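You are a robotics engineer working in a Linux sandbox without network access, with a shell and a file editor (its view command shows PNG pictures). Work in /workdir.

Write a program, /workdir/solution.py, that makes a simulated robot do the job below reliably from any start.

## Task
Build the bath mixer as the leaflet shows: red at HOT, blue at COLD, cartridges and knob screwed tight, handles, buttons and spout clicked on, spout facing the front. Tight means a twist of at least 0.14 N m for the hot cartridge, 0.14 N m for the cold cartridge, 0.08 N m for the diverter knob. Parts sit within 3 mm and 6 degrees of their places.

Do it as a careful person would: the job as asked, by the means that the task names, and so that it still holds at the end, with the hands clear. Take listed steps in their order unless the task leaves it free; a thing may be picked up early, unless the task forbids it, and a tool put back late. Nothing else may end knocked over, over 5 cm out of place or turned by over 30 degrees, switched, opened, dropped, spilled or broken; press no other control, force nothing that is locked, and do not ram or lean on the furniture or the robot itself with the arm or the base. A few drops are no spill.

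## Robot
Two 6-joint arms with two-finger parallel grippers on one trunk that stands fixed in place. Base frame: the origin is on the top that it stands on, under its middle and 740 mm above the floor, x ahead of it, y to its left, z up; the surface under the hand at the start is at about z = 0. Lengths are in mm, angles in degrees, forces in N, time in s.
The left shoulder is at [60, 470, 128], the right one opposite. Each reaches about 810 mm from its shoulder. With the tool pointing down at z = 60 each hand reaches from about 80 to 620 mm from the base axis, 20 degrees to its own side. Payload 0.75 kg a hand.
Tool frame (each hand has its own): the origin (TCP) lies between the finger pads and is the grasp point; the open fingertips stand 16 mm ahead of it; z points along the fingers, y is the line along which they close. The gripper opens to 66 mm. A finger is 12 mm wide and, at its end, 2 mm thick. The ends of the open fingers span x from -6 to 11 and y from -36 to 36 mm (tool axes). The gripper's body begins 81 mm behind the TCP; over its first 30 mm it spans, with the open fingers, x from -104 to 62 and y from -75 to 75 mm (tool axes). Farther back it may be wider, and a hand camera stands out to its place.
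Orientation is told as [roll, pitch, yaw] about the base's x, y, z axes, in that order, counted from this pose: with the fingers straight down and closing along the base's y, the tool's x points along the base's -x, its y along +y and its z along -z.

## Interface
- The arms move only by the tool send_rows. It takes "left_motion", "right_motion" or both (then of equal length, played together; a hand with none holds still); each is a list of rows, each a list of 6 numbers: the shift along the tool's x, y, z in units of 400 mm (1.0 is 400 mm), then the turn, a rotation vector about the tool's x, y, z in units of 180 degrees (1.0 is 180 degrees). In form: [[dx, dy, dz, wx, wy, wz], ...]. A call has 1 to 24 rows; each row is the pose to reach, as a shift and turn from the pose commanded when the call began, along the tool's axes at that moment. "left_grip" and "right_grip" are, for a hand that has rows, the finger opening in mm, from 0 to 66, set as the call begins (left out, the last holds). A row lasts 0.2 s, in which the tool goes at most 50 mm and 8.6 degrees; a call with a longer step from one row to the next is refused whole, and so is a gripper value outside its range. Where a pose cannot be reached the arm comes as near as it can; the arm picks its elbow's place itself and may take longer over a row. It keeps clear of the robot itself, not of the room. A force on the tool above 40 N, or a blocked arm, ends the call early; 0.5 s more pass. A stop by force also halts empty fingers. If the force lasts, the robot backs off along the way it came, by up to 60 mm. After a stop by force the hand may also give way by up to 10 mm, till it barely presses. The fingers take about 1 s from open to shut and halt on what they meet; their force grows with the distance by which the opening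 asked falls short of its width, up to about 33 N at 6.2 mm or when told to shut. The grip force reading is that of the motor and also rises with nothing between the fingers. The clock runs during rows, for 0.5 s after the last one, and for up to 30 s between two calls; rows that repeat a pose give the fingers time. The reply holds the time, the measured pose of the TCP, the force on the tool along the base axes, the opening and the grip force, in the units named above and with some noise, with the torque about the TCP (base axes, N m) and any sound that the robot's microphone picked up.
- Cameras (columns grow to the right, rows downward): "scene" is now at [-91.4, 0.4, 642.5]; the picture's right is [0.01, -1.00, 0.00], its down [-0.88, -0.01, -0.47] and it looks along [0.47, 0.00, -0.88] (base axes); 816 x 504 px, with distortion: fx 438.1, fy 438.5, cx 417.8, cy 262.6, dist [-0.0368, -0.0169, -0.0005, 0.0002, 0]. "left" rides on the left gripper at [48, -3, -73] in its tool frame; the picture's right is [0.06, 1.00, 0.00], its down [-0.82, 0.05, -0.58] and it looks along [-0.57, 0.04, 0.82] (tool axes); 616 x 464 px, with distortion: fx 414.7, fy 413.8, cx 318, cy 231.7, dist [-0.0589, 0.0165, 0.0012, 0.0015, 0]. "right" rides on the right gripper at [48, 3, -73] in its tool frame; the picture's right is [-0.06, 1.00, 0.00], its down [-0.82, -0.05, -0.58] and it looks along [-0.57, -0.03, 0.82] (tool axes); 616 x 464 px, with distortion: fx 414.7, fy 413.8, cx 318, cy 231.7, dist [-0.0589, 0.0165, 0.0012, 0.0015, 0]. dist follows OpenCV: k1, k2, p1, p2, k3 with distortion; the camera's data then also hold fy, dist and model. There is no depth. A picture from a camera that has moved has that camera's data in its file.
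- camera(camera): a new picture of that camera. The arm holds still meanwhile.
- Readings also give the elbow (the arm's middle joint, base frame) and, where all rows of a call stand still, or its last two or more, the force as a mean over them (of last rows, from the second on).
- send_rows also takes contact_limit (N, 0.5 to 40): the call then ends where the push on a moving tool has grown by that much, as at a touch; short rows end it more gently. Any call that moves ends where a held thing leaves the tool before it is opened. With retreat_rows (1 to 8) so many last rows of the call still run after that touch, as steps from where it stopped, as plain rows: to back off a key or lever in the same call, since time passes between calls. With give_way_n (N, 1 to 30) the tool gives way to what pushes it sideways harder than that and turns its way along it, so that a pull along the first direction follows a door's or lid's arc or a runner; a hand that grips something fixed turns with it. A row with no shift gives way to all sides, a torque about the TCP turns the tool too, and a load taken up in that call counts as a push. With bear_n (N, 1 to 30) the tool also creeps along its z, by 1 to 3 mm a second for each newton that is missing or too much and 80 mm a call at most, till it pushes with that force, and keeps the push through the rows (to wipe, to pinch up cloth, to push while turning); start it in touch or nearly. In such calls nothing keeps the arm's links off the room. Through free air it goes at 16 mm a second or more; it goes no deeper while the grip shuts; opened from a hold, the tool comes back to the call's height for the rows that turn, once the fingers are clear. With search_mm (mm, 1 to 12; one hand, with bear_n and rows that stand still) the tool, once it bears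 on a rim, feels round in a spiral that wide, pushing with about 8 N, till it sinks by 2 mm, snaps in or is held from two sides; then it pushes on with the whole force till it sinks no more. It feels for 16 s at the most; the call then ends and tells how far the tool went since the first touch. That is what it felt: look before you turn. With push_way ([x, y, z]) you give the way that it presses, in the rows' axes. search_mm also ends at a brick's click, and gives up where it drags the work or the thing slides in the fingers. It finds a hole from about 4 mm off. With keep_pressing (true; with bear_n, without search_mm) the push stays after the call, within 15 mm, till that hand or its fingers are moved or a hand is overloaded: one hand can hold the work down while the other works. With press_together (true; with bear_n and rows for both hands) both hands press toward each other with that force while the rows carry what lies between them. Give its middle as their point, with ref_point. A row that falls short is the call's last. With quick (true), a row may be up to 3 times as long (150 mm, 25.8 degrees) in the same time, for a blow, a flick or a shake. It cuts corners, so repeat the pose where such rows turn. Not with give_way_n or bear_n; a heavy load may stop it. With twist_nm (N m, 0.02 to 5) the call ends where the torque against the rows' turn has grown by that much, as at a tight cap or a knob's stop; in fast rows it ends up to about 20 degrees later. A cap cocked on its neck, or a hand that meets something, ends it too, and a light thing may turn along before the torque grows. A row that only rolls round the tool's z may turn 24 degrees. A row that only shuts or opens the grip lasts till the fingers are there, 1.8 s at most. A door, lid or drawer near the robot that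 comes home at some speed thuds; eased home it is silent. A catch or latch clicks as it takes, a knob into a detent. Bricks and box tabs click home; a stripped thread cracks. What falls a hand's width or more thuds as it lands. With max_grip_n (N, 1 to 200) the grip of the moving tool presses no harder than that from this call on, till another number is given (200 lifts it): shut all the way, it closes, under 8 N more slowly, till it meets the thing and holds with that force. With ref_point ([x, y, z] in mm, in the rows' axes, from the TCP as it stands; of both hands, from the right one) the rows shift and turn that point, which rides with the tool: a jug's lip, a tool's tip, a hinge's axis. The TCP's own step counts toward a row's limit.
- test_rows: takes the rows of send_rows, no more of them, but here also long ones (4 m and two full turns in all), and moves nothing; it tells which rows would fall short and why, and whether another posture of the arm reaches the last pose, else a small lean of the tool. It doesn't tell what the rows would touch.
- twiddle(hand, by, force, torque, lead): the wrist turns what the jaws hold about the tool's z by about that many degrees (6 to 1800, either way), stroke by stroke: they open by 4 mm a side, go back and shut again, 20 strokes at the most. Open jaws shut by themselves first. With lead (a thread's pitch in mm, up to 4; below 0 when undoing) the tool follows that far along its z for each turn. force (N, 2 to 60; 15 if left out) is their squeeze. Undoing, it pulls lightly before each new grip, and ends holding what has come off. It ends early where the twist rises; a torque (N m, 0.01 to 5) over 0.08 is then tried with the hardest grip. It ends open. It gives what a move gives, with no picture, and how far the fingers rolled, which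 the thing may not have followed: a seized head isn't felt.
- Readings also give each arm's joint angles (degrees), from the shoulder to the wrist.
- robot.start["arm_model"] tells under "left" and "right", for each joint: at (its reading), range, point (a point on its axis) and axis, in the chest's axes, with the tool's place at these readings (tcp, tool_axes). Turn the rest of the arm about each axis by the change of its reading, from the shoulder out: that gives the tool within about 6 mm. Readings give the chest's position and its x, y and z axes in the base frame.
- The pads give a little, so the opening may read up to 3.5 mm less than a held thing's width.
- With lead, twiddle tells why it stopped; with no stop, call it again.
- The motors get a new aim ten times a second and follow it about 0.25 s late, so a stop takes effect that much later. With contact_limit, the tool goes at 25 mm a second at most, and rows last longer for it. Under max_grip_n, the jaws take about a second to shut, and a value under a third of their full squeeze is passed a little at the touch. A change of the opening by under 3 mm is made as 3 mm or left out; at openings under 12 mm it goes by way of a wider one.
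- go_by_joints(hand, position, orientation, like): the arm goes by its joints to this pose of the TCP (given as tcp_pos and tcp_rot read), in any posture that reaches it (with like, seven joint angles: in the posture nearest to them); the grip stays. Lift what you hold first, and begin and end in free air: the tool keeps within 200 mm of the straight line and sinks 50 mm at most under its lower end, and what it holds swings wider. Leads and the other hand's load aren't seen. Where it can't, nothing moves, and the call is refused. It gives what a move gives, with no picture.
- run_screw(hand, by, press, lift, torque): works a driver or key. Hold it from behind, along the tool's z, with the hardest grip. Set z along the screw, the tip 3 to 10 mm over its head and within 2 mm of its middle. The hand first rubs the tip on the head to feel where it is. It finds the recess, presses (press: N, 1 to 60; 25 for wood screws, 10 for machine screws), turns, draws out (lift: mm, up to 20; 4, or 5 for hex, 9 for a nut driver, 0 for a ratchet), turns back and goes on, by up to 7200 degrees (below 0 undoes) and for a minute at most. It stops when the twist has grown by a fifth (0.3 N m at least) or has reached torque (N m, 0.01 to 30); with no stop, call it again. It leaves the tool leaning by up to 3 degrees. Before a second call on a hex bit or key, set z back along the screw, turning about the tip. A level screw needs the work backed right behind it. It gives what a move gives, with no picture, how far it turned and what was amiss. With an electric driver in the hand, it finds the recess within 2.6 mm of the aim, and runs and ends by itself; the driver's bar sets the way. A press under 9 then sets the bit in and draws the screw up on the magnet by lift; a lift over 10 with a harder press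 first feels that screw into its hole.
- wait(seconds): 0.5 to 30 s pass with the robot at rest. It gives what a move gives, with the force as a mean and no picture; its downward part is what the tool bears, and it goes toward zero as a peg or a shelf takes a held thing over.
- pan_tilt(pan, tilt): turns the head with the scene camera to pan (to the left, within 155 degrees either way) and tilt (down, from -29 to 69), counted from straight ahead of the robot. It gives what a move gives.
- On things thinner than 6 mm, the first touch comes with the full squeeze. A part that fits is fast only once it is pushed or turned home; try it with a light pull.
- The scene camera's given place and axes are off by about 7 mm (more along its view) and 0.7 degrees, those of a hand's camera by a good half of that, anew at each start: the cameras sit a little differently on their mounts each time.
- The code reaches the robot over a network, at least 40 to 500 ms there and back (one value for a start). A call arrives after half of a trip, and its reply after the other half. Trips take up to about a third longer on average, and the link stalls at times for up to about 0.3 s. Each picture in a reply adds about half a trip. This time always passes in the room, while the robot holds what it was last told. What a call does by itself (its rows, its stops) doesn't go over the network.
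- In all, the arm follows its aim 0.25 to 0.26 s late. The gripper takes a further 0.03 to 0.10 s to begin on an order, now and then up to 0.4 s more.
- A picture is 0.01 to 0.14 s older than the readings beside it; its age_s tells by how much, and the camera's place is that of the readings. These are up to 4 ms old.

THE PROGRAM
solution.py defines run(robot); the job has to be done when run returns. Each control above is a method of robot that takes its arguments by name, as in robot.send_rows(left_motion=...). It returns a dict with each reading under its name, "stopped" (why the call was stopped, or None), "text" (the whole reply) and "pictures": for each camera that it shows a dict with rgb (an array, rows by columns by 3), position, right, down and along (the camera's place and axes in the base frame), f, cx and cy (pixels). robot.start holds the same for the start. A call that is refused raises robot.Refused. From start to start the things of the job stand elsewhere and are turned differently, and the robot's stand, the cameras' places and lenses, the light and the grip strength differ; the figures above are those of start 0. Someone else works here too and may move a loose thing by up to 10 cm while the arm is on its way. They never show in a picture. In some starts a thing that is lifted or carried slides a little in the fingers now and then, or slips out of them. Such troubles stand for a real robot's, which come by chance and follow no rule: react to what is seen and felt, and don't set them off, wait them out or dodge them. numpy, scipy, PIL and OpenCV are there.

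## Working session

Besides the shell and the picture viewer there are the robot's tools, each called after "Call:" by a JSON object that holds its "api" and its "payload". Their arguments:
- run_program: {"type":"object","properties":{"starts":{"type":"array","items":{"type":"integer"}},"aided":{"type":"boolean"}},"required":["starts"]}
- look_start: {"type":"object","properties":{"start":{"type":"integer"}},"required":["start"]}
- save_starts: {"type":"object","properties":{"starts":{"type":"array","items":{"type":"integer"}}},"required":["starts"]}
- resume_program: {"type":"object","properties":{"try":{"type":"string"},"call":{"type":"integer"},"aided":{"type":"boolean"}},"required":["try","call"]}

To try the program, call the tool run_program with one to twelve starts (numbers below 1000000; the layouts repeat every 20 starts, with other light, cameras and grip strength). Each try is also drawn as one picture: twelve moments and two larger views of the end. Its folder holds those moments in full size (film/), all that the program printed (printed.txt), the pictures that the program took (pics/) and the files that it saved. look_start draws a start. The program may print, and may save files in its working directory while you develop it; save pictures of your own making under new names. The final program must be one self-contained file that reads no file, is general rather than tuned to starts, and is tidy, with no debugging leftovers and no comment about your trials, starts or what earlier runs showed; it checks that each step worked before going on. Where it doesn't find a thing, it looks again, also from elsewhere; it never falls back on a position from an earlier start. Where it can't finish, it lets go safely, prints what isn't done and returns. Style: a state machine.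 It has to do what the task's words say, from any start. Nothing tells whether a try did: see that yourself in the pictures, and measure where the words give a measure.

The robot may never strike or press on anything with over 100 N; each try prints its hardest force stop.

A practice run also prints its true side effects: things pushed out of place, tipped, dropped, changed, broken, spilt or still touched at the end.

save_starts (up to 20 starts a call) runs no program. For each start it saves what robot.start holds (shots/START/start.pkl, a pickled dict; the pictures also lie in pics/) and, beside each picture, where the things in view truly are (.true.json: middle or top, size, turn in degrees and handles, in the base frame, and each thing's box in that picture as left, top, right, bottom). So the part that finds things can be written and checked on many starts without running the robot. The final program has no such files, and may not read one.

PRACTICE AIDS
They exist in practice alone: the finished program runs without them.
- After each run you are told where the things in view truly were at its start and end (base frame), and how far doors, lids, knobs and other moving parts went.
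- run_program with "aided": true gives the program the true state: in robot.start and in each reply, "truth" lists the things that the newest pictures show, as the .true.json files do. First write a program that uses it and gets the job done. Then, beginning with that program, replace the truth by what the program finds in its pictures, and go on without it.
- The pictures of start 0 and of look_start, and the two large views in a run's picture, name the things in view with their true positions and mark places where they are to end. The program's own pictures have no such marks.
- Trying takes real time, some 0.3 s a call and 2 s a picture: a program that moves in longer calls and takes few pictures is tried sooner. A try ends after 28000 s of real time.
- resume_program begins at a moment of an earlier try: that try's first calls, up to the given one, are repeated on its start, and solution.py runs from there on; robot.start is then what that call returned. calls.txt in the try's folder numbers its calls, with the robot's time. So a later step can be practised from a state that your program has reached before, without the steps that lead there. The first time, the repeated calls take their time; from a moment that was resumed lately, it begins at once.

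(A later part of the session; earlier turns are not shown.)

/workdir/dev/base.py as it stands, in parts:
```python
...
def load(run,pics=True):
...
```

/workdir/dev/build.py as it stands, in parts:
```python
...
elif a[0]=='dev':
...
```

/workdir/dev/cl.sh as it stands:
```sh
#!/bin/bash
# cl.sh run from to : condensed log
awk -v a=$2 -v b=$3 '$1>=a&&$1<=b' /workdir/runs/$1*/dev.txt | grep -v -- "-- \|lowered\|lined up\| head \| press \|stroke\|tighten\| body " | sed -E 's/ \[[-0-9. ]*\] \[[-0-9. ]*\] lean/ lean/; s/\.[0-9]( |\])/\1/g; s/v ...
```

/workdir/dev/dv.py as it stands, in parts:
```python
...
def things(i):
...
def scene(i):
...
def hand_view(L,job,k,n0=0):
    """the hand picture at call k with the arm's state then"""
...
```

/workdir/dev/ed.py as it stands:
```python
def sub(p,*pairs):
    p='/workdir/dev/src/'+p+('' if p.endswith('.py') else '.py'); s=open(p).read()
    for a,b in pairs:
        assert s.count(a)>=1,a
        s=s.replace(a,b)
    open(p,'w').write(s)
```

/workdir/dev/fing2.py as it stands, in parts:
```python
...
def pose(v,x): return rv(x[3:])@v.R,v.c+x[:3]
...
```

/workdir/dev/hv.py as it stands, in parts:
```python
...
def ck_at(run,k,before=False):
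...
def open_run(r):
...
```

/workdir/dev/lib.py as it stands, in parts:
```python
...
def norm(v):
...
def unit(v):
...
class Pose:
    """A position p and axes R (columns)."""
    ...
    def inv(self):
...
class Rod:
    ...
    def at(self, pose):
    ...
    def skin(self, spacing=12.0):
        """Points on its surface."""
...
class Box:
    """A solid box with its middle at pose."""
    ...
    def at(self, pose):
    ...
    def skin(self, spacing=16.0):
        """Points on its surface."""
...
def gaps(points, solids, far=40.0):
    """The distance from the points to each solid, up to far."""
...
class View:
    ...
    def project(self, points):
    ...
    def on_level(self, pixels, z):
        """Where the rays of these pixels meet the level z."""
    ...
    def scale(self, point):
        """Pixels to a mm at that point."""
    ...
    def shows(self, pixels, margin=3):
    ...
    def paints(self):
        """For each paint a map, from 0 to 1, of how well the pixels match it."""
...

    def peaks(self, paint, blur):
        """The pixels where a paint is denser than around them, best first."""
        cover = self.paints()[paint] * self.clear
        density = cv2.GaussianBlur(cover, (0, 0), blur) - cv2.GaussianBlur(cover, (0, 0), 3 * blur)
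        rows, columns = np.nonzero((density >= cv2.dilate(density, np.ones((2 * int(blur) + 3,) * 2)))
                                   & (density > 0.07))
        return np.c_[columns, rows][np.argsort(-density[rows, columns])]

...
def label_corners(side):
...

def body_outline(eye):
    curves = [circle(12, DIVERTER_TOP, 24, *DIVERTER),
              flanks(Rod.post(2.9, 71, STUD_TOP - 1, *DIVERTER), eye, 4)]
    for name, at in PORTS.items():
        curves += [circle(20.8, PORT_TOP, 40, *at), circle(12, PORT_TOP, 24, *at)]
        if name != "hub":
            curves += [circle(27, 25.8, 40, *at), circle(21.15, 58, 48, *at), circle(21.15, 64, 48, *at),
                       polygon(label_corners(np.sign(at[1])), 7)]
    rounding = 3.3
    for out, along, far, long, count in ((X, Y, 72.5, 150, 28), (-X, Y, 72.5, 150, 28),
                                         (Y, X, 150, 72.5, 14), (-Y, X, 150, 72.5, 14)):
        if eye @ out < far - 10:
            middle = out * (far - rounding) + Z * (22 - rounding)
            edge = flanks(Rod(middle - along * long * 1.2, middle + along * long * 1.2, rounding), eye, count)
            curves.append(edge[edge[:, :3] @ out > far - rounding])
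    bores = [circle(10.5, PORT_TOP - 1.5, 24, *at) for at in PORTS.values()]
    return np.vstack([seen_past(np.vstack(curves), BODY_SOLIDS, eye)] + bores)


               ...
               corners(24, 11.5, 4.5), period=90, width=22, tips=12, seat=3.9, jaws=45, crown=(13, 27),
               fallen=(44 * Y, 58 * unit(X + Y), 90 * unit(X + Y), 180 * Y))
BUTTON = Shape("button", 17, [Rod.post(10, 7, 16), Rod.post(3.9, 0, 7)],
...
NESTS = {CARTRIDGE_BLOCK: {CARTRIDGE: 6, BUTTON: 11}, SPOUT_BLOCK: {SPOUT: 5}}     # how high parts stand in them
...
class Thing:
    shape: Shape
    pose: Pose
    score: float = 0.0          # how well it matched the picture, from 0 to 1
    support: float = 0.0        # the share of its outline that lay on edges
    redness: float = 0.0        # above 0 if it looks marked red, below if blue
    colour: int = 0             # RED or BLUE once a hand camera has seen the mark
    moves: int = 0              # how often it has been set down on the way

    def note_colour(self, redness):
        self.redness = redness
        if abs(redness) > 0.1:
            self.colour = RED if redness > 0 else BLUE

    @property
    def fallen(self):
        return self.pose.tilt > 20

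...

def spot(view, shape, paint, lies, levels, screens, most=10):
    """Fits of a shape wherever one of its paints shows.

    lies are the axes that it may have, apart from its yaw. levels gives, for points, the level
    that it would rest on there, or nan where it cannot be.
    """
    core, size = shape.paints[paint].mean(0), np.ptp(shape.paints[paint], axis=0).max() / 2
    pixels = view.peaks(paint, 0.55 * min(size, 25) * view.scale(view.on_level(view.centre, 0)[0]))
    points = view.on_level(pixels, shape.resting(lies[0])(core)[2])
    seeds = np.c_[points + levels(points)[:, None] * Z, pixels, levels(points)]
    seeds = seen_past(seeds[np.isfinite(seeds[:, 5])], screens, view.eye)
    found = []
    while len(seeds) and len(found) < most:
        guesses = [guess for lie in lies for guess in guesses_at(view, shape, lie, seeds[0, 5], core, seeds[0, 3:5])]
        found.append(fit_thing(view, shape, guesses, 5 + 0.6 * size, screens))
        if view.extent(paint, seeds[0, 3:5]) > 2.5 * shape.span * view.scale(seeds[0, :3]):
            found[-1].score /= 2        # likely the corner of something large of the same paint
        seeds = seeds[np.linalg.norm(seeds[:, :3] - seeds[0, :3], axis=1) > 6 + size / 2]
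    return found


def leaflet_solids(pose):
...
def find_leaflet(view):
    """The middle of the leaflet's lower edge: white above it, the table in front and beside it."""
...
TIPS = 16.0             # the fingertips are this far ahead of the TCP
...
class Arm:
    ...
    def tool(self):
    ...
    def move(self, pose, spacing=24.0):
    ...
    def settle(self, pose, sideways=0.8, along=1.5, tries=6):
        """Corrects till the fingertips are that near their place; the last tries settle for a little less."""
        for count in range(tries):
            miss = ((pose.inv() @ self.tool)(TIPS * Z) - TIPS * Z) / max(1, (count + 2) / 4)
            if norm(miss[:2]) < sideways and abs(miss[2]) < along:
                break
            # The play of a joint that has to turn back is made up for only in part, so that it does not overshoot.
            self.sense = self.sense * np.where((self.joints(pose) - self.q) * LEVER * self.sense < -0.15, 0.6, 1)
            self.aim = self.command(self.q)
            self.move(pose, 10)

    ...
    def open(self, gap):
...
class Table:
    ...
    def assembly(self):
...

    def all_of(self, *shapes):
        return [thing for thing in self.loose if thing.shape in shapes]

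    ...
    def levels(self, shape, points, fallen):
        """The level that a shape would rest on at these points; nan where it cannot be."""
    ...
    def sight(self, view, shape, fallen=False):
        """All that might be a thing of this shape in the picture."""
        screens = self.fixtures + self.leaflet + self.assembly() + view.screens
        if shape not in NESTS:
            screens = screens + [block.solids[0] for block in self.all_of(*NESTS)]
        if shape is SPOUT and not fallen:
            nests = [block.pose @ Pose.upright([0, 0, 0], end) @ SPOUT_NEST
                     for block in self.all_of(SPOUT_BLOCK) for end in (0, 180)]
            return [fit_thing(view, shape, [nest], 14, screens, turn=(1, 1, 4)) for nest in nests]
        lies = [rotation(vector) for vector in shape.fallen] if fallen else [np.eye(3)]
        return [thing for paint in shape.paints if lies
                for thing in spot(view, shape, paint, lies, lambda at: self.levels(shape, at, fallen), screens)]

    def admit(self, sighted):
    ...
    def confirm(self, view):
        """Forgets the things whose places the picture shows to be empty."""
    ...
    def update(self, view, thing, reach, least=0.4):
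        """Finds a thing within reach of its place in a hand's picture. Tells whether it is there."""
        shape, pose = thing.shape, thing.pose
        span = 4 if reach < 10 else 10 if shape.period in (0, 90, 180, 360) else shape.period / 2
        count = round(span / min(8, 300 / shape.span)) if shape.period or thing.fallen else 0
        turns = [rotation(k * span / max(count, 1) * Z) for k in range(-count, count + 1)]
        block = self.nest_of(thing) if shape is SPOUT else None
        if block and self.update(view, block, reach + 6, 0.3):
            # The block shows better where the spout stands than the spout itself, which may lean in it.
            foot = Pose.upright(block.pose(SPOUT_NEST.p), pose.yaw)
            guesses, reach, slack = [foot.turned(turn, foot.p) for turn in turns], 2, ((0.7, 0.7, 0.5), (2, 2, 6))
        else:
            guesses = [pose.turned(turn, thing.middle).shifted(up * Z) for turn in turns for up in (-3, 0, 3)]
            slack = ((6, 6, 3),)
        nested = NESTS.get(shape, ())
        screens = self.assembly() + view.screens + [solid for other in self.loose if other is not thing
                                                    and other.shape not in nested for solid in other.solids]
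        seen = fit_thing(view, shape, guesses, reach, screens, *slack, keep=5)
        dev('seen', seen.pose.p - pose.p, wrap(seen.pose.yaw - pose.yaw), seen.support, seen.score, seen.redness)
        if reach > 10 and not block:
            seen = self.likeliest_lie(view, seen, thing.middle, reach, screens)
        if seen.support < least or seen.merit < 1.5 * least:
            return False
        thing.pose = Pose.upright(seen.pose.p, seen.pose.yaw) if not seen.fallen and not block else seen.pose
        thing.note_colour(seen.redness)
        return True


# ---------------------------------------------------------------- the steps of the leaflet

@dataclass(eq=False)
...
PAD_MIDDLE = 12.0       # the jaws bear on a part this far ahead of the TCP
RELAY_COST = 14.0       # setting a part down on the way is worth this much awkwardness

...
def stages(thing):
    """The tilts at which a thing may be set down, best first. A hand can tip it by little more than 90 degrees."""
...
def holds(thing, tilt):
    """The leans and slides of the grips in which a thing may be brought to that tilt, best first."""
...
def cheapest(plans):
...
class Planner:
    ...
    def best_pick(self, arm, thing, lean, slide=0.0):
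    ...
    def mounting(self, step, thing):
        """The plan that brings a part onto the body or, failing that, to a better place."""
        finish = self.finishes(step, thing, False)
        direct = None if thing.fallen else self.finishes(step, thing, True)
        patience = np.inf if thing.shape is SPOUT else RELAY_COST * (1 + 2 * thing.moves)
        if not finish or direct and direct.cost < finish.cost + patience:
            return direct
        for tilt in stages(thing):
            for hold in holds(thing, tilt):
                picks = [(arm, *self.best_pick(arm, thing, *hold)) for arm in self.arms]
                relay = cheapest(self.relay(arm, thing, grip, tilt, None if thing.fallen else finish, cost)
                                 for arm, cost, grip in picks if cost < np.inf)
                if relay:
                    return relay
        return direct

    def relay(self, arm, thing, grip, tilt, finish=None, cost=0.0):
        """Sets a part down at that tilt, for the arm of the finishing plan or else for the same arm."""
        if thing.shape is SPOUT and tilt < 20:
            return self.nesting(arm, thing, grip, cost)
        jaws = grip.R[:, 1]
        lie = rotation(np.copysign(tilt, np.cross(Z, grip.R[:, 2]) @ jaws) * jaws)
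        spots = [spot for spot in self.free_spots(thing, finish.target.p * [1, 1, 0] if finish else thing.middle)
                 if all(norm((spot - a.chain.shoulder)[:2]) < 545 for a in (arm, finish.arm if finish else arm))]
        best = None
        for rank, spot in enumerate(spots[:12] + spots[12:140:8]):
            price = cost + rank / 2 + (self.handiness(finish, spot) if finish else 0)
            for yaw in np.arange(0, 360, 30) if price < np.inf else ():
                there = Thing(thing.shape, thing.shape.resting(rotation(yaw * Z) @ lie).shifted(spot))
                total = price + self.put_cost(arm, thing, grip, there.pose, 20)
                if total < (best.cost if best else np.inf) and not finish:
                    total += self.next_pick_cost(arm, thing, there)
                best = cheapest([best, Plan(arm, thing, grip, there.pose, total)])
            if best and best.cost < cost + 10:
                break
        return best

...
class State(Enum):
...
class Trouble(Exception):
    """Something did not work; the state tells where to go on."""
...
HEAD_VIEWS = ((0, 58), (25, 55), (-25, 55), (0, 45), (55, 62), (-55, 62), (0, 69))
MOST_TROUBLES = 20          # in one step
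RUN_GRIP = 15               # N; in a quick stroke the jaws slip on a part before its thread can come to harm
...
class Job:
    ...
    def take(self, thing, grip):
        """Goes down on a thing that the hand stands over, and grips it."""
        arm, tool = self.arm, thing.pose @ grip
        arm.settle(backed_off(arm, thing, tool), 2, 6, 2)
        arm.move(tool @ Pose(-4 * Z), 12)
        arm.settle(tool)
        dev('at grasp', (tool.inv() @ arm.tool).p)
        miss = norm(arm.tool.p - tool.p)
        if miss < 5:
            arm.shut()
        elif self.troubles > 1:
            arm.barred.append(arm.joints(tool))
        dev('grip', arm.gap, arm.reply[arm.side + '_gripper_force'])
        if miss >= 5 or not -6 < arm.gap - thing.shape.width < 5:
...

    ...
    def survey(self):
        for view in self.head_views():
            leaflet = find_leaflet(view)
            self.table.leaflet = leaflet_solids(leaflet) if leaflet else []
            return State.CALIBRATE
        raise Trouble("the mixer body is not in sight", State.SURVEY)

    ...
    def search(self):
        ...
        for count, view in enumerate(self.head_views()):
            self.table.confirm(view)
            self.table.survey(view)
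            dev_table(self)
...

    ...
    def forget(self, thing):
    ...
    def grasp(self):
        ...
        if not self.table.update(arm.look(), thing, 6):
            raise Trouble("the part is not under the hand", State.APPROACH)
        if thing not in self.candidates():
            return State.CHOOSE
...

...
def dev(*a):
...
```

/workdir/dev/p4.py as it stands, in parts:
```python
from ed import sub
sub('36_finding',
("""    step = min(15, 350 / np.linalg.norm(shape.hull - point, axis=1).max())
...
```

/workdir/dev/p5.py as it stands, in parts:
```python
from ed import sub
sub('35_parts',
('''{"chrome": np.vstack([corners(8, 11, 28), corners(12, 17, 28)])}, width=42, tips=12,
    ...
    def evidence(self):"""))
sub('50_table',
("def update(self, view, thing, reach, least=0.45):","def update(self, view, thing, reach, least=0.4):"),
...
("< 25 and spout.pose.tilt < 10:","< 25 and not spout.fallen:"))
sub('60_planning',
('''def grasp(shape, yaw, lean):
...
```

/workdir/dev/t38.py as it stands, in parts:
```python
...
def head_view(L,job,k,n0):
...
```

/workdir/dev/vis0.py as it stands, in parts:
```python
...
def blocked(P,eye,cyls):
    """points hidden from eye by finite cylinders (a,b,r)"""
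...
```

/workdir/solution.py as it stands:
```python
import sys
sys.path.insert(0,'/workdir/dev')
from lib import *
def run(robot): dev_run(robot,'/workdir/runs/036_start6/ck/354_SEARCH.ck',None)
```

View /workdir/pics/a.png

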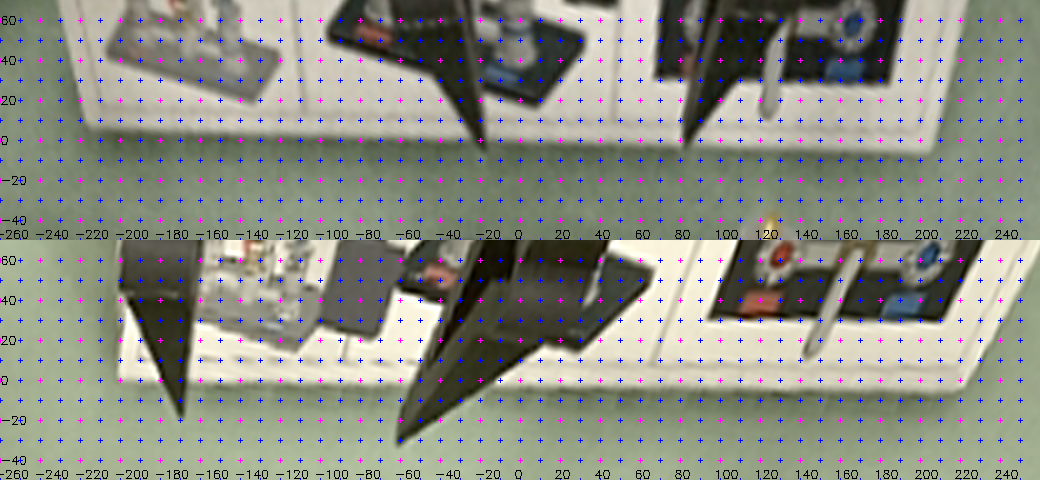

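```bash
cd /workdir/dev; export OMP_NUM_THREADS=1; cat > p1.py <<'E'
from ed import sub
sub('40_arm',('''        """Corrects till the fingertips are that near their place; the last tries settle for a little less."""
        for count in range(tries):
            miss = ((pose.inv() @ self.tool)(TIPS * Z) - TIPS * Z) / max(1, (count + 2) / 4)
            if norm(miss[:2]) < sideways and abs(miss[2]) < along:
                break
''','''        """Corrects till the fingertips are that near their place (a little less in the last tries) or blocked."""
        before = np.inf
        for count in range(tries):
            miss, ease = (pose.inv() @ self.tool)(TIPS * Z) - TIPS * Z, max(1, (count + 2) / 4)
            if norm(miss[:2]) < sideways * ease and abs(miss[2]) < along * ease or norm(miss) > max(4, 0.8 * before):
                break
            before = norm(miss)
'''))
sub('20_vision',('''    def peaks(self, paint, blur):
        """The pixels where a paint is denser than around them, best first."""
        cover = self.paints()[paint] * self.clear
''','''    def beside(self, solids):
        """Which pixels show something else than these solids, whose places are the less sure the larger they are."""
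        covered = np.zeros((self.height, self.width), np.uint8)
        for solid in solids:
            points = solid.skin()
            points = points[(points - self.eye) @ self.pose.R[:, 2] > 30]
            if len(points):
                hull = cv2.convexHull(np.round(self.project(points)).astype(np.int32))
                cv2.fillConvexPoly(covered, hull, 1)
                cv2.polylines(covered, [hull], True, 1, 1 + int((4 + solid.bound / 12) * self.scale(points.mean(0))))
        return self.clear & (covered == 0)

    def peaks(self, paint, blur, among):
        """The pixels where a paint is denser than around them, best first."""
        cover = self.paints()[paint] * among
'''))
sub('36_finding',('''def spot(view, shape, paint, lies, levels, screens, most=10):
    """Fits of a shape wherever one of its paints shows.
''','''def spot(view, among, shape, paint, lies, levels, screens, most=10):
    """Fits of a shape wherever one of its paints shows among some pixels.
'''),('view.scale(view.on_level(view.centre, 0)[0]))','view.scale(view.on_level(view.centre, 0)[0]), among)'))
sub('30_body',('''def body_outline(eye):''','''LABELS = [Box(Pose(label_corners(side).mean(0)), (9, 22, 0.2)) for side in (1, -1)]


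def body_outline(eye):'''))
sub('35_parts',('58 * unit(X + Y), 90 * unit(X + Y), 180 * Y','58 * unit(X + Y), 180 * Y'),
('''    moves: int = 0              # how often it has been set down on the way
''','''    moves: int = 0              # how often it has been set down on the way
    doubts: int = 0             # how often the last look before the grip has not shown it
'''))
sub('50_table',('''        return [thing for paint in shape.paints if lies
                for thing in spot(view, shape, paint, lies, lambda at: self.levels(shape, at, fallen), screens)]
''','''        unknown = view.beside(self.leaflet + self.assembly()[1:] + [label.at(self.body) for label in LABELS] + [
            solid for thing in self.loose if thing.shape not in NESTS for solid in thing.solids])
        return [thing for paint in shape.paints if lies for thing in spot(
            view, unknown, shape, paint, lies, lambda at: self.levels(shape, at, fallen), screens)]
'''),('''        screens = self.assembly() + view.screens + [solid for other in self.loose if other is not thing
                                                    and other.shape not in nested for solid in other.solids]
''','''        screens = self.leaflet + self.assembly() + view.screens + [
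            solid for other in self.loose if other is not thing and other.shape not in nested for solid in other.solids]
'''),('''        if seen.support < least or seen.merit < 1.5 * least:
''','''        if seen.support < least or reach > 10 and seen.merit < 1.5 * least:
'''),('''        thing.note_colour(seen.redness)
        return True
''','''        thing.note_colour(seen.redness)
        for block in self.all_of(*NESTS) if thing.fallen else ():
            if gaps(thing.pose(shape.hull), block.solids).min() < 35:
                self.update(view, block, min(reach, 12), 0.3)
        return True
'''),('''    def all_of(self, *shapes):''','''    def note_leaflet(self, view):
        if leaflet := find_leaflet(view):
            self.leaflet = leaflet_solids(leaflet)

    def all_of(self, *shapes):'''))
sub('60_planning',('''        for tilt in stages(thing):
            for hold in holds(thing, tilt):
                picks = [(arm, *self.best_pick(arm, thing, *hold)) for arm in self.arms]
                relay = cheapest(self.relay(arm, thing, grip, tilt, None if thing.fallen else finish, cost)
                                 for arm, cost, grip in picks if cost < np.inf)
                if relay:
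                    return relay
        return direct
''','''        best = None
        for tilt, price in zip(stages(thing), (0, 2, 8)):
            for hold in holds(thing, tilt):
                for arm in self.arms:
                    cost, grip = self.best_pick(arm, thing, *hold)
                    if price + cost + 1 < (best.cost if best else np.inf):
                        relay = self.relay(arm, thing, grip, tilt, None if thing.fallen else finish, price + cost)
                        best = cheapest([best, relay])
                if best and (best.cost < EASY_COST or not thing.fallen):
                    return best
        return best or direct
'''),('''RELAY_COST = 14.0 ''','''EASY_COST = 10.0        # a plan with no more awkwardness than this is taken at once
RELAY_COST = 14.0 '''))
sub('70_job',('MOST_TROUBLES = 20 ','MOST_TROUBLES = 40 '),('''            leaflet = find_leaflet(view)
            self.table.leaflet = leaflet_solids(leaflet) if leaflet else []
''','''            self.table.note_leaflet(view)
'''),('''            self.table.confirm(view)
''','''            if count == 0:
                self.table.note_leaflet(view)
            self.table.confirm(view)
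'''),('''        arm.settle(tool)
        #D dev('at grasp\'''','''        if norm(arm.tool.p - tool.p) < 12:
            arm.settle(tool)
        #D dev('at grasp\''''),('elif self.troubles > 1:','elif thing.fallen or self.troubles > 1:'),
('''            raise Trouble("the part is not under the hand", State.APPROACH)
''','''            thing.doubts += 1
            if thing.doubts % 2 == 0:
                self.forget(thing)
            raise Trouble("the part is not under the hand", State.CHOOSE)
'''))
E
PYTHONPATH=. python3 p1.py && python3 build.py && grep -n "at grasp" /workdir/runs/035_*/dev.txt | wc -l; cat > t40.py <<'E'
"""how far the hand is off after the approach move of a grasp"""
from hv import *
out=[]
for run in sorted(glob.glob('/workdir/runs/035_*')):
    L=load(run,False); lines=[l.split() for l in open(run+'/dev.txt')]
    n0=int(lines[0][0]); side=None; seen=None
    for l in lines:
        if l[1]=='plan': side=l[2]
        if l[1]=='seen': seen=int(l[0])
        if l[1:3]==['at','grasp'] and seen:
            k=int(l[0]); P=[np.array(L[i-n0][2][side+'_tcp_pos']) for i in range(seen,k+1) if 'left_tcp_pos' in L[i-n0][2]]
            d=[norm(p-P[-1]) for p in P]
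            j=int(np.argmax(-np.diff([99]+d)[1:]))+1 if len(d)>1 else 0
            out.append((d[j],run[-2:],k,np.round(d,1)))
out.sort(key=lambda o:-o[0]); print(len(out)); [print(o) for o in out[:12]]
E
python3 t40.py
```

```text
198
198
(31.050925912120565, '67', 243, array([283.3, 287.8, 289.7, 289.9, 289.9, 289.9, 286.3, 285.1,  31.1,  20.3,  22.6,  20.6,  15.6,  20.9,  15.5,  18.3,  16.1,  13.1,   8.7,   6.7,   6.7,   7.7,   7.7,   8. ,   8.1,   8.1,   3. ,
         1.3,   4.1,   4.1,   4.2,   4.4,   5.6,   9.4,   4.3,   2.5,   2.6,   2.6,   0.8,   3.1,   2.4,   1.6,   1.9,   1.9,   0.6,   2.4,   2.1,   1.3,   5.9,   3.2,   6.2,   6.4,   6.4,   7.3,
         7.3,   3.3,   1. ,   9.3,   7.4,   7.5,   7.5,   7.5,   7.5,   7.5,   7.4,   7.4,   7.3,   7.3,   7.5,   7.5,   7.5,   7.5,   7.5,   7.4,   7.4,   7.3,   7.3,   7.3,   7.6,   7.6,   7.5,
         7.5,   7.5,   7.4,   7.5,   7.5,   7.4,   7.3,   7.3,   7.3,   7.1,   7.2,   7.2,   7.2,   7.1,   7.2,  11.4,  11.4,  11.5,  11.9,  55.7,  40.4,   7.3,   1.9,   4. ,   1.7,   0. ]))
(11.857908753233009, '69', 320, array([36.3, 34.7, 11.9,  5. ,  2.4,  6.1, 11.5,  3. ,  0. ]))
(7.744675590365293, '69', 730, array([25.1, 21.4,  7.7,  3.7,  6.9,  2. ,  1.5,  2.1,  0. ]))
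(6.779380502671312, '60', 75, array([16.7, 19.7,  6.8,  0.8,  3.2,  3.8,  4.5,  2.1,  0. ]))
(6.360817557515701, '69', 791, array([75.5,  6.4,  1.4,  0. ]))
(6.303967004989786, '63', 526, array([25. ,  6.3,  0. ]))
(6.206448259673161, '67', 74, array([19.6,  6.2,  0.6,  1.2,  6.2,  4. ,  2.3,  0. ]))
(6.169278726074871, '74', 31, array([16.4,  6.2,  1.9,  0. ]))
(6.10163912403872, '69', 547, array([27. ,  6.1,  0. ]))
(5.845511098270193, '74', 559, array([24.6,  5.8,  0. ]))
(5.190375708944387, '69', 584, array([24.8,  5.2,  1.4,  0. ]))
(5.1749396131742476, '63', 569, array([26.1,  5.2,  0. ]))
```

```bash
cd /workdir/dev; cat rw.py | head -30; ./cl.sh 035_start69 305 325 220; python3 rw.py 035_start69 311 321
```

```text
"""rw.py run k0 k1: one line per call"""
from hv import *
run,L,n0=open_run(sys.argv[1])
for k in range(int(sys.argv[2]),int(sys.argv[3])+1):
    n,kw,r,tag=L[k-n0]
    if n!='send_rows': print(k,n,kw); continue
    s='left' if 'left_motion' in kw else 'right'
    o={a:b for a,b in kw.items() if 'motion' not in a}
    print(k,len(kw[s+'_motion']),np.array(r[s+'_tcp_pos']),np.array(r[s+'_tcp_rot']),'F',np.array(r[s+'_wrist_force']),'M',r[s+'_moment'][2],'g',r[s+'_finger_gap'],r[s+'_gripper_force'],*['%s=%s'%(a[-6:],b) for a,b in o.items()],(r['stopped'] or '')[:60],*[l for l in r['text'].split('\n') if l.startswith('heard')])
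309 seen [1 -0 -0] 0.03 0.80 0.80 0.00
309 plan left hot shroud 9 [507 28 -0] [363 33 79] lean 12.0
311 seen [-1 1 0] -0.02 0.86 0.86 0.00
320 at grasp [1 1 4]
320 grip 61 0.10
323 PRINT hot shroud: no grip: the hand was 5 mm off, the jaws 62 mm apart
323 plan left hot shroud 9 [506 29 -0] [363 33 79] lean 12.0
311 camera {'camera': 'left'}
312 2 [495.9  38.6  64. ] [ -3.5 -13.6 -44.2] F [-0.3  0.8 -4.5] M -0.02 g 61.9 0.1 
313 2 [496.6  36.6  62.6] [ -3.7 -14.1 -44. ] F [ 20.2 -18.2   0.1] M -0.01 g 61.9 0.0 
314 4 [499.2  32.   39.8] [ -3.6 -14.3 -43.9] F [-6.9  6.4  2. ] M -0.06 g 61.9 0.0 
315 2 [499.7  31.2  32.1] [ -3.7 -14.  -44. ] F [-9.3  9.3  1. ] M 0.04 g 61.9 0.1 
316 2 [497.9  34.1  27.9] [ -3.5 -13.2 -44. ] F [ 15.5 -15.1  -3.7] M 0.03 g 61.9 0.1 
317 2 [498.7  33.3  34. ] [ -3.4 -13.8 -44. ] F [ 4.4 -3.2 -4.7] M -0.05 g 61.9 0.1 
318 2 [500.5  30.4  39.1] [ -3.6 -14.7 -44.1] F [-14.7  14.9  -0.5] M -0.01 g 61.9 0.1 
319 2 [498.8  32.3  30. ] [ -3.6 -13.6 -44.2] F [-0.3 -1.3  2.8] M 0.02 g 61.9 0.0 
320 2 [500.3  34.2  28.2] [ -3.6 -13.7 -43.9] F [ 19.6 -18.6  -1.4] M 0.0 g 61.9 0.1 
321 2 [500.7  34.4  27.9] [ -3.6 -13.7 -43.5] F [-4.7  5.5  1.3] M -0.02 g 61.9 0.0 
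```

```bash
cd /workdir/dev; export OMP_NUM_THREADS=1; cat > p1.py <<'E'
from ed import sub
sub('40_arm',('''        before = np.inf
        for count in range(tries):
            miss, ease = (pose.inv() @ self.tool)(TIPS * Z) - TIPS * Z, max(1, (count + 2) / 4)
            if norm(miss[:2]) < sideways * ease and abs(miss[2]) < along * ease or norm(miss) > max(4, 0.8 * before):
                break
            before = norm(miss)
''','''        for count in range(tries):
            tips = self.tool(TIPS * Z)
            miss, ease = pose.inv()(tips) - TIPS * Z, max(1, (count + 2) / 4)
            if norm(miss[:2]) < sideways * ease and abs(miss[2]) < along * ease:
                break
'''),('''            self.move(pose, 10)

    def height''','''            self.move(pose, 10)
            if norm(miss) > max(4, 4 * norm(self.tool(TIPS * Z) - tips)):
                break

    def height'''))
E
PYTHONPATH=. python3 p1.py && python3 build.py && (python3 t17.py 0 1 2 3 4 5 6 7 8 9 > /tmp/a1 & python3 t17.py 10 11 12 13 14 15 16 17 18 19 > /tmp/a2; wait; cat /tmp/a1 /tmp/a2)
```

```text
0 L blo82/4 blo50/2 spo47/6 car71/5 car67/6 but92/4 but86/5 col90/2 kno74/3 sea80/3 sea71/5 shr70/4 shr66/2 han63/6 han58/5 MISS [] 4s
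1 L blo76/1 blo84/2 spo43/4 car69/3 car67/2 but80/2 but80/2 col86/1 kno75/2 sea80/2 sea74/2 shr69/1 shr53/3 han68/2 han57/2 MISS [] 11s
2 - blo78/3 blo40/3 car59/5 car56/4 but85/3 but65/3 col89/3 kno72/5 sea80/4 sea74/6 shr70/5 shr45/5 han41/3 han57/753!? MISS ['spout'] 16s
3 L blo70/0 blo50/1 spo36/3 car69/2 car65/1 but76/1 but76/1 col85/0 kno72/0 sea75/1 sea73/2 shr75/1 shr62/2 han58/1 han57/1 MISS [] 4s
4 L blo82/3 blo54/2 spo36/5 car67/4 car65/3 but87/2 but79/3 col81/2 kno81/3 sea74/5 sea72/3 shr76/2 shr73/2 han57/3 han55/3 MISS [] 4s
5 L blo68/1 blo89/1 spo49/3 car70/1 car62/0 but87/0 but76/0 col81/1 kno75/0 sea77/1 sea59/2 shr81/1 shr80/1 han50/1 han44/2 MISS [] 8s
6 L blo65/1 blo38/99! car58/1 car58/1 but89/1 but86/1 col85/1 kno65/2 sea79/1 sea72/1 shr82/0 shr74/3 han62/1 han46/0 MISS ['spout'] 14s
7 L blo68/1 blo84/1 spo43/3 car64/1 car64/2 but77/1 but76/1 col84/1 kno75/2 sea76/2 sea66/2 shr74/1 shr60/2 han52/2 han47/2 MISS [] 12s
8 L blo74/5 blo59/5 spo33/1 car71/6 car64/7 but80/3 but76/4 col37/9 kno66/6 sea75/4 sea66/1 shr82/9 shr73/5 han65/3 han63/5 MISS [] 6s
9 - blo78/4 blo34/99! car66/5 car64/7 but75/4 but75/4 col55/1 kno73/5 sea82/4 sea81/5 shr75/2 shr38/233! han54/6 han48/4 MISS ['spout'] 19s
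10 L blo75/1 blo51/7 spo61/4 car72/2 car62/3 but86/2 but85/2 col85/1 kno73/1 sea68/2 sea65/1 shr78/1 shr72/1 han60/1 han43/2 MISS [] 3s
11 L blo72/1 blo59/3 spo44/6 car71/2 car68/3 but76/2 but70/2 col90/1 kno77/0 sea94/1 sea72/3 shr76/0 shr51/3 han58/3 han39/5 MISS [] 4s
12 L blo70/2 blo46/2 car63/3 car61/3 but85/3 but82/2 col87/1 kno73/1 sea71/1 sea63/3 shr76/2 shr64/4 han65/4 han51/2 MISS ['spout'] 8s
13 L blo67/99! blo36/4 spo42/1 car63/4 car60/5 but86/2 but82/3 col84/4 kno76/3 sea78/1 sea76/3 shr75/4 shr75/1 han69/3 han47/1 MISS [] 4s
14 L blo83/0 blo42/4 spo30/4 car69/1 car67/1 but86/1 but79/1 col84/1 kno76/1 sea82/0 sea74/1 shr81/1 shr74/1 han65/2 han55/1 MISS [] 4s
15 L blo70/1 blo57/1 spo42/4 car61/1 car55/0 but80/1 but72/0 col80/1 kno68/1 sea74/1 sea72/1 shr75/0 shr67/1 han62/0 han61/1 MISS [] 3s
16 L blo77/0 blo54/1 spo37/3 car66/1 car63/0 but77/1 but69/0 col82/1 kno73/1 sea80/1 sea74/0 shr77/0 shr70/0 han57/0 han44/1 MISS [] 4s
17 L blo71/0 blo31/99! car67/2 col89/1 kno79/1 sea79/1 sea70/4 shr84/1 shr60/1 han59/0 han47/1 MISS ['spout', 'cartridge', 'button'] 11s
18 - blo74/2 blo74/3 spo58/3 car57/2 car51/2 but80/1 but76/1 col84/1 kno78/4 sea79/1 sea72/2 shr71/4 shr64/3 han66/1 han60/2 MISS [] 3s
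19 L blo71/1 blo42/2 spo43/4 car63/1 car59/2 but89/1 but75/2 col88/1 kno70/1 sea80/1 sea70/1 shr76/2 shr71/3 han42/1 han37/1 MISS [] 4s
```

```bash
cd /workdir/dev; export OMP_NUM_THREADS=1; grep " head " /workdir/runs/037_start6/dev.txt | awk '{printf $1" "}'; echo; ./cl.sh 037_start6 1005 1080 200 | head -30; time python3 t38.py 037_start6 1013,1015,1017,1019
```

```text
356 358 562 564 566 576 578 580 856 858 860 910 912 914 926 928 930 1013 1015 1017 1019 1021 1023 1025 1051 1053 1055 1057 1059 1061 1063 1065 1254 1260 1262 1275 1288 1416 1431 1433 1435 1437 1439 1441 1443 1445 1447 1453 1459 1467 1469 1471 1473 1475 1477 1479 1487 
1008 check [-0 -0 -0] 0.04 0.77 0.56 0.00 False
1008 PRINT cold shroud: mounted
1013 table [307 -107 -0] blo68(331,171) blo55(380,-357) spo34(421,-363) col88(165,-219,T180) but77(152,-56) but71(168,-43) han58(39,95,T180) han34(472,-223,T90) MISSING diverter knob
1015 table [307 -107 -0] blo68(331,171) blo55(380,-357) spo34(421,-363) col88(165,-219,T180) but77(152,-56) but71(168,-43) han58(39,95,T180) han34(472,-223,T90) MISSING diverter knob
1017 table [307 -107 -0] blo68(331,171) blo55(380,-357) spo34(421,-363) col88(165,-219,T180) but77(152,-56) but71(168,-43) han58(39,95,T180) han34(472,-223,T90) MISSING diverter knob
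1019 table [307 -107 -0] blo68(331,171) blo55(380,-357) spo34(421,-363) col88(165,-219,T180) but77(152,-56) but71(168,-43) han58(39,95,T180) han34(472,-223,T90) MISSING diverter knob
1021 table [307 -107 -0] blo68(331,171) blo55(380,-357) spo34(421,-363) col88(165,-219,T180) but77(152,-56) but71(168,-43) han58(39,95,T180) han34(472,-223,T90) MISSING diverter knob
1023 table [307 -107 -0] blo68(331,171) blo55(380,-357) spo34(421,-363) col88(165,-219,T180) but77(152,-56) but71(168,-43) han58(39,95,T180) han34(472,-223,T90) MISSING diverter knob
1025 table [307 -107 -0] blo68(331,171) blo55(380,-357) spo34(421,-363) col88(165,-219,T180) but77(152,-56) but71(168,-43) han58(39,95,T180) han34(472,-223,T90) MISSING diverter knob
1029 table [307 -107 -0] blo68(331,171) blo55(380,-357) spo34(421,-363) col88(165,-219,T180) but77(152,-56) but71(168,-43) han58(39,95,T180) han34(472,-223,T90) MISSING diverter knob
1031 table [307 -107 -0] blo68(331,171) blo55(380,-357) spo34(421,-363) col88(165,-219,T180) but77(152,-56) but71(168,-43) han58(39,95,T180) han34(472,-223,T90) MISSING diverter knob
1033 table [307 -107 -0] blo68(331,171) blo55(380,-357) spo34(421,-363) col88(165,-219,T180) but77(152,-56) but71(168,-43) han58(39,95,T180) han34(472,-223,T90) MISSING diverter knob
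1035 table [307 -107 -0] blo68(331,171) blo55(380,-357) spo34(421,-363) col88(165,-219,T180) but77(152,-56) but71(168,-43) han58(39,95,T180) han34(472,-223,T90) MISSING diverter knob
1037 table [307 -107 -0] blo68(331,171) blo55(380,-357) spo34(421,-363) col88(165,-219,T180) but77(152,-56) but71(168,-43) han58(39,95,T180) han34(472,-223,T90) MISSING diverter knob
1043 table [307 -107 -0] blo68(331,171) blo55(380,-357) spo34(421,-363) col88(165,-219,T180) but77(152,-56) but71(168,-43) han58(39,95,T180) han34(472,-223,T90) MISSING diverter knob
1045 table [307 -107 -0] blo68(331,171) blo55(380,-357) spo34(421,-363) col88(165,-219,T180) but77(152,-56) but71(168,-43) han58(39,95,T180) han34(472,-223,T90) MISSING diverter knob
1047 table [307 -107 -0] blo68(331,171) blo55(380,-357) spo34(421,-363) col88(165,-219,T180) but77(152,-56) but71(168,-43) han58(39,95,T180) han34(472,-223,T90) kno32(499,-188,T90) MISSING
1047 PRINT diverter knob: no hand can take the part
1051 table [307 -107 -0] blo68(331,171) blo55(380,-357) spo34(421,-363) col88(165,-219,T180) but77(152,-56) but71(168,-43) han58(39,95,T180) han34(472,-223,T90) kno30(516,-204,T90) MISSING
1051 PRINT diverter knob: no hand can take the part
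1053 table [307 -107 -0] blo68(331,171) blo55(380,-357) spo34(421,-363) col88(165,-219,T180) but77(152,-56) but71(168,-43) han58(39,95,T180) han34(472,-223,T90) MISSING diverter knob
1055 table [307 -107 -0] blo68(331,171) blo55(380,-357) spo34(421,-363) col88(165,-219,T180) but77(152,-56) but71(168,-43) han58(39,95,T180) han34(472,-223,T90) MISSING diverter knob
1057 table [307 -107 -0] blo68(331,171) blo55(380,-357) spo34(421,-363) col88(165,-219,T180) but77(152,-56) but71(168,-43) han58(39,95,T180) han34(472,-223,T90) MISSING diverter knob
1059 table [307 -107 -0] blo68(331,171) blo55(380,-357) spo34(421,-363) col88(165,-219,T180) but77(152,-56) but71(168,-43) han58(39,95,T180) han34(472,-223,T90) MISSING diverter knob
1061 table [307 -107 -0] blo68(331,171) blo55(380,-357) spo34(421,-363) col88(165,-219,T180) but77(152,-56) but71(168,-43) han58(39,95,T180) han34(472,-223,T90) MISSING diverter knob
1063 table [307 -107 -0] blo68(331,171) blo55(380,-357) spo34(421,-363) col88(165,-219,T180) but77(152,-56) but71(168,-43) han58(39,95,T180) han34(472,-223,T90) MISSING diverter knob
1065 table [307 -107 -0] blo68(331,171) blo55(380,-357) spo34(421,-363) col88(165,-219,T180) but77(152,-56) but71(168,-43) han58(39,95,T180) han34(472,-223,T90) MISSING diverter knob
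1069 table [307 -107 -0] blo68(331,171) blo55(380,-357) spo34(421,-363) col88(165,-219,T180) but77(152,-56) but71(168,-43) han58(39,95,T180) han34(472,-223,T90) kno33(235,-356,T180) MISSING
1071 plan right None 8 [235 -356 28] [233 -394 12] lean 130 tilt 179 90.0
1077 seen [-0 2 1] -18 0.81 0.30 0.00
037_start6 1013 sea50(334,-96,T90) sea44(39,83,T90) sea36(327,-135,T90) sea33(319,-249,T90) shr31(531,-201,T90) shr30(336,33,T90) kno33(535,-207,T90) han34(376,160,T44) but37(239,-203,T47) but36(240,-187,T47)
037_start6 1015 sea40(165,-218,T0) sea31(319,-252,T90) sea31(327,-137,T90) shr34(335,43,T90) han57(283,261,T58) han33(374,157,T44) but50(241,-182,T47) but42(240,-202,T47)
037_start6 1017 sea49(165,-218,T0) sea39(352,-126,T90) sea33(327,-250,T90) shr32(530,-199,T90) shr30(336,-61,T90) kno37(530,-203,T90) han62(286,262,T58) but42(240,-197,T47)
037_start6 1019 sea70(336,53,T90) sea41(165,-219,T0) sea34(318,-250,T90) shr31(509,-198,T90) kno31(519,-205,T90) kno30(680,-232,T90) han59(284,261,T58) han33(361,158,T58) but46(239,-202,T47) but36(240,-188,T47)
real	1m21.119s
user	2m38.582s
sys	0m0.854s
```

View /workdir/pics/a.png

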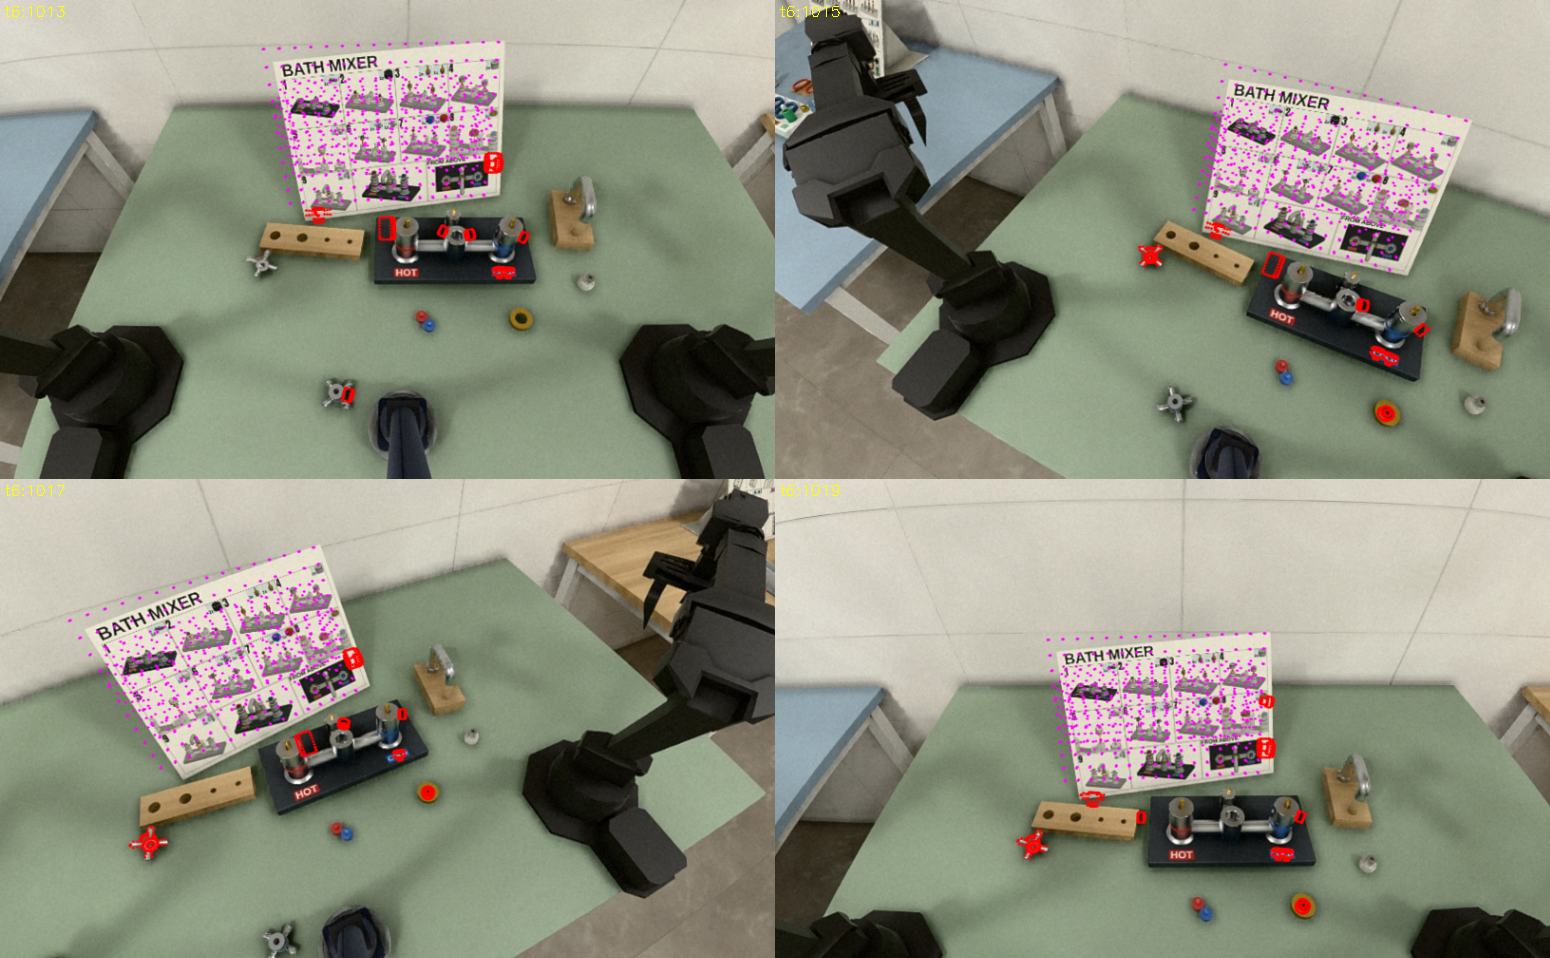

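```bash
cd /workdir/dev; export OMP_NUM_THREADS=1; cat > t41.py <<'E'
from t38 import *
run,L,n0=open_run('037_start6'); ims=[]
def show(v,p,z=8,h=20):
    u,w=np.round(v.project(p)).astype(int); s=np.s_[max(w-h,0):w+h,max(u-h,0):u+h]
    ratio=np.log((v.smooth+8)/(v.table+8))[s]; c=ratio[h-h//4:h+h//4+1,h-h//4:h+h//4+1].reshape(-1,3)
    print('light',np.percentile(c[:,1],[10,50,90]),'red',np.median(c[:,0]-c[:,1]).round(2),'blue',np.median(c[:,2]-c[:,1]).round(2))
    row=[v.rgb[s]]+[np.repeat((v.paints()[k][s]*255).astype(np.uint8)[...,None],3,2) for k in('white','chrome')]
    ims.append(cv2.resize(np.vstack(row),(200,600),interpolation=cv2.INTER_NEAREST))
for k in (1013,1015,1017):
    job=ck_at(run,k+1); v=head_view(L,job,k,n0); show(v,np.array([235,-356,12.]))
job=ck_at(run,1079); a,v=hand_view(L,job,1077,n0); show(v,job.thing.middle,h=70)
for i in (0,6,12):
    t=[t for t in things(i)['things'] if 'knob' in t['name']] if isinstance(things(i),dict) else [t for t in things(i) if 'knob' in t['name']]
    show(scene(i),np.array(t[0]['centre'])+5*Z)
cv2.imwrite('/workdir/pics/a.png',np.hstack(ims)[...,::-1])
E
python3 t41.py
```

```text
light [-0.38 -0.05  0.17] red 0.11 blue 0.08
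light [-0.3   0.    0.13] red 0.1 blue 0.08
light [-0.34 -0.08  0.14] red 0.1 blue 0.08
light [-0.48 -0.22  0.1 ] red 0.09 blue 0.1
light [-0.01  0.27  0.28] red 0.09 blue 0.1
light [-0.46 -0.18  0.29] red 0.04 blue 0.0
light [-0.45 -0.23  0.21] red 0.05 blue 0.02
```

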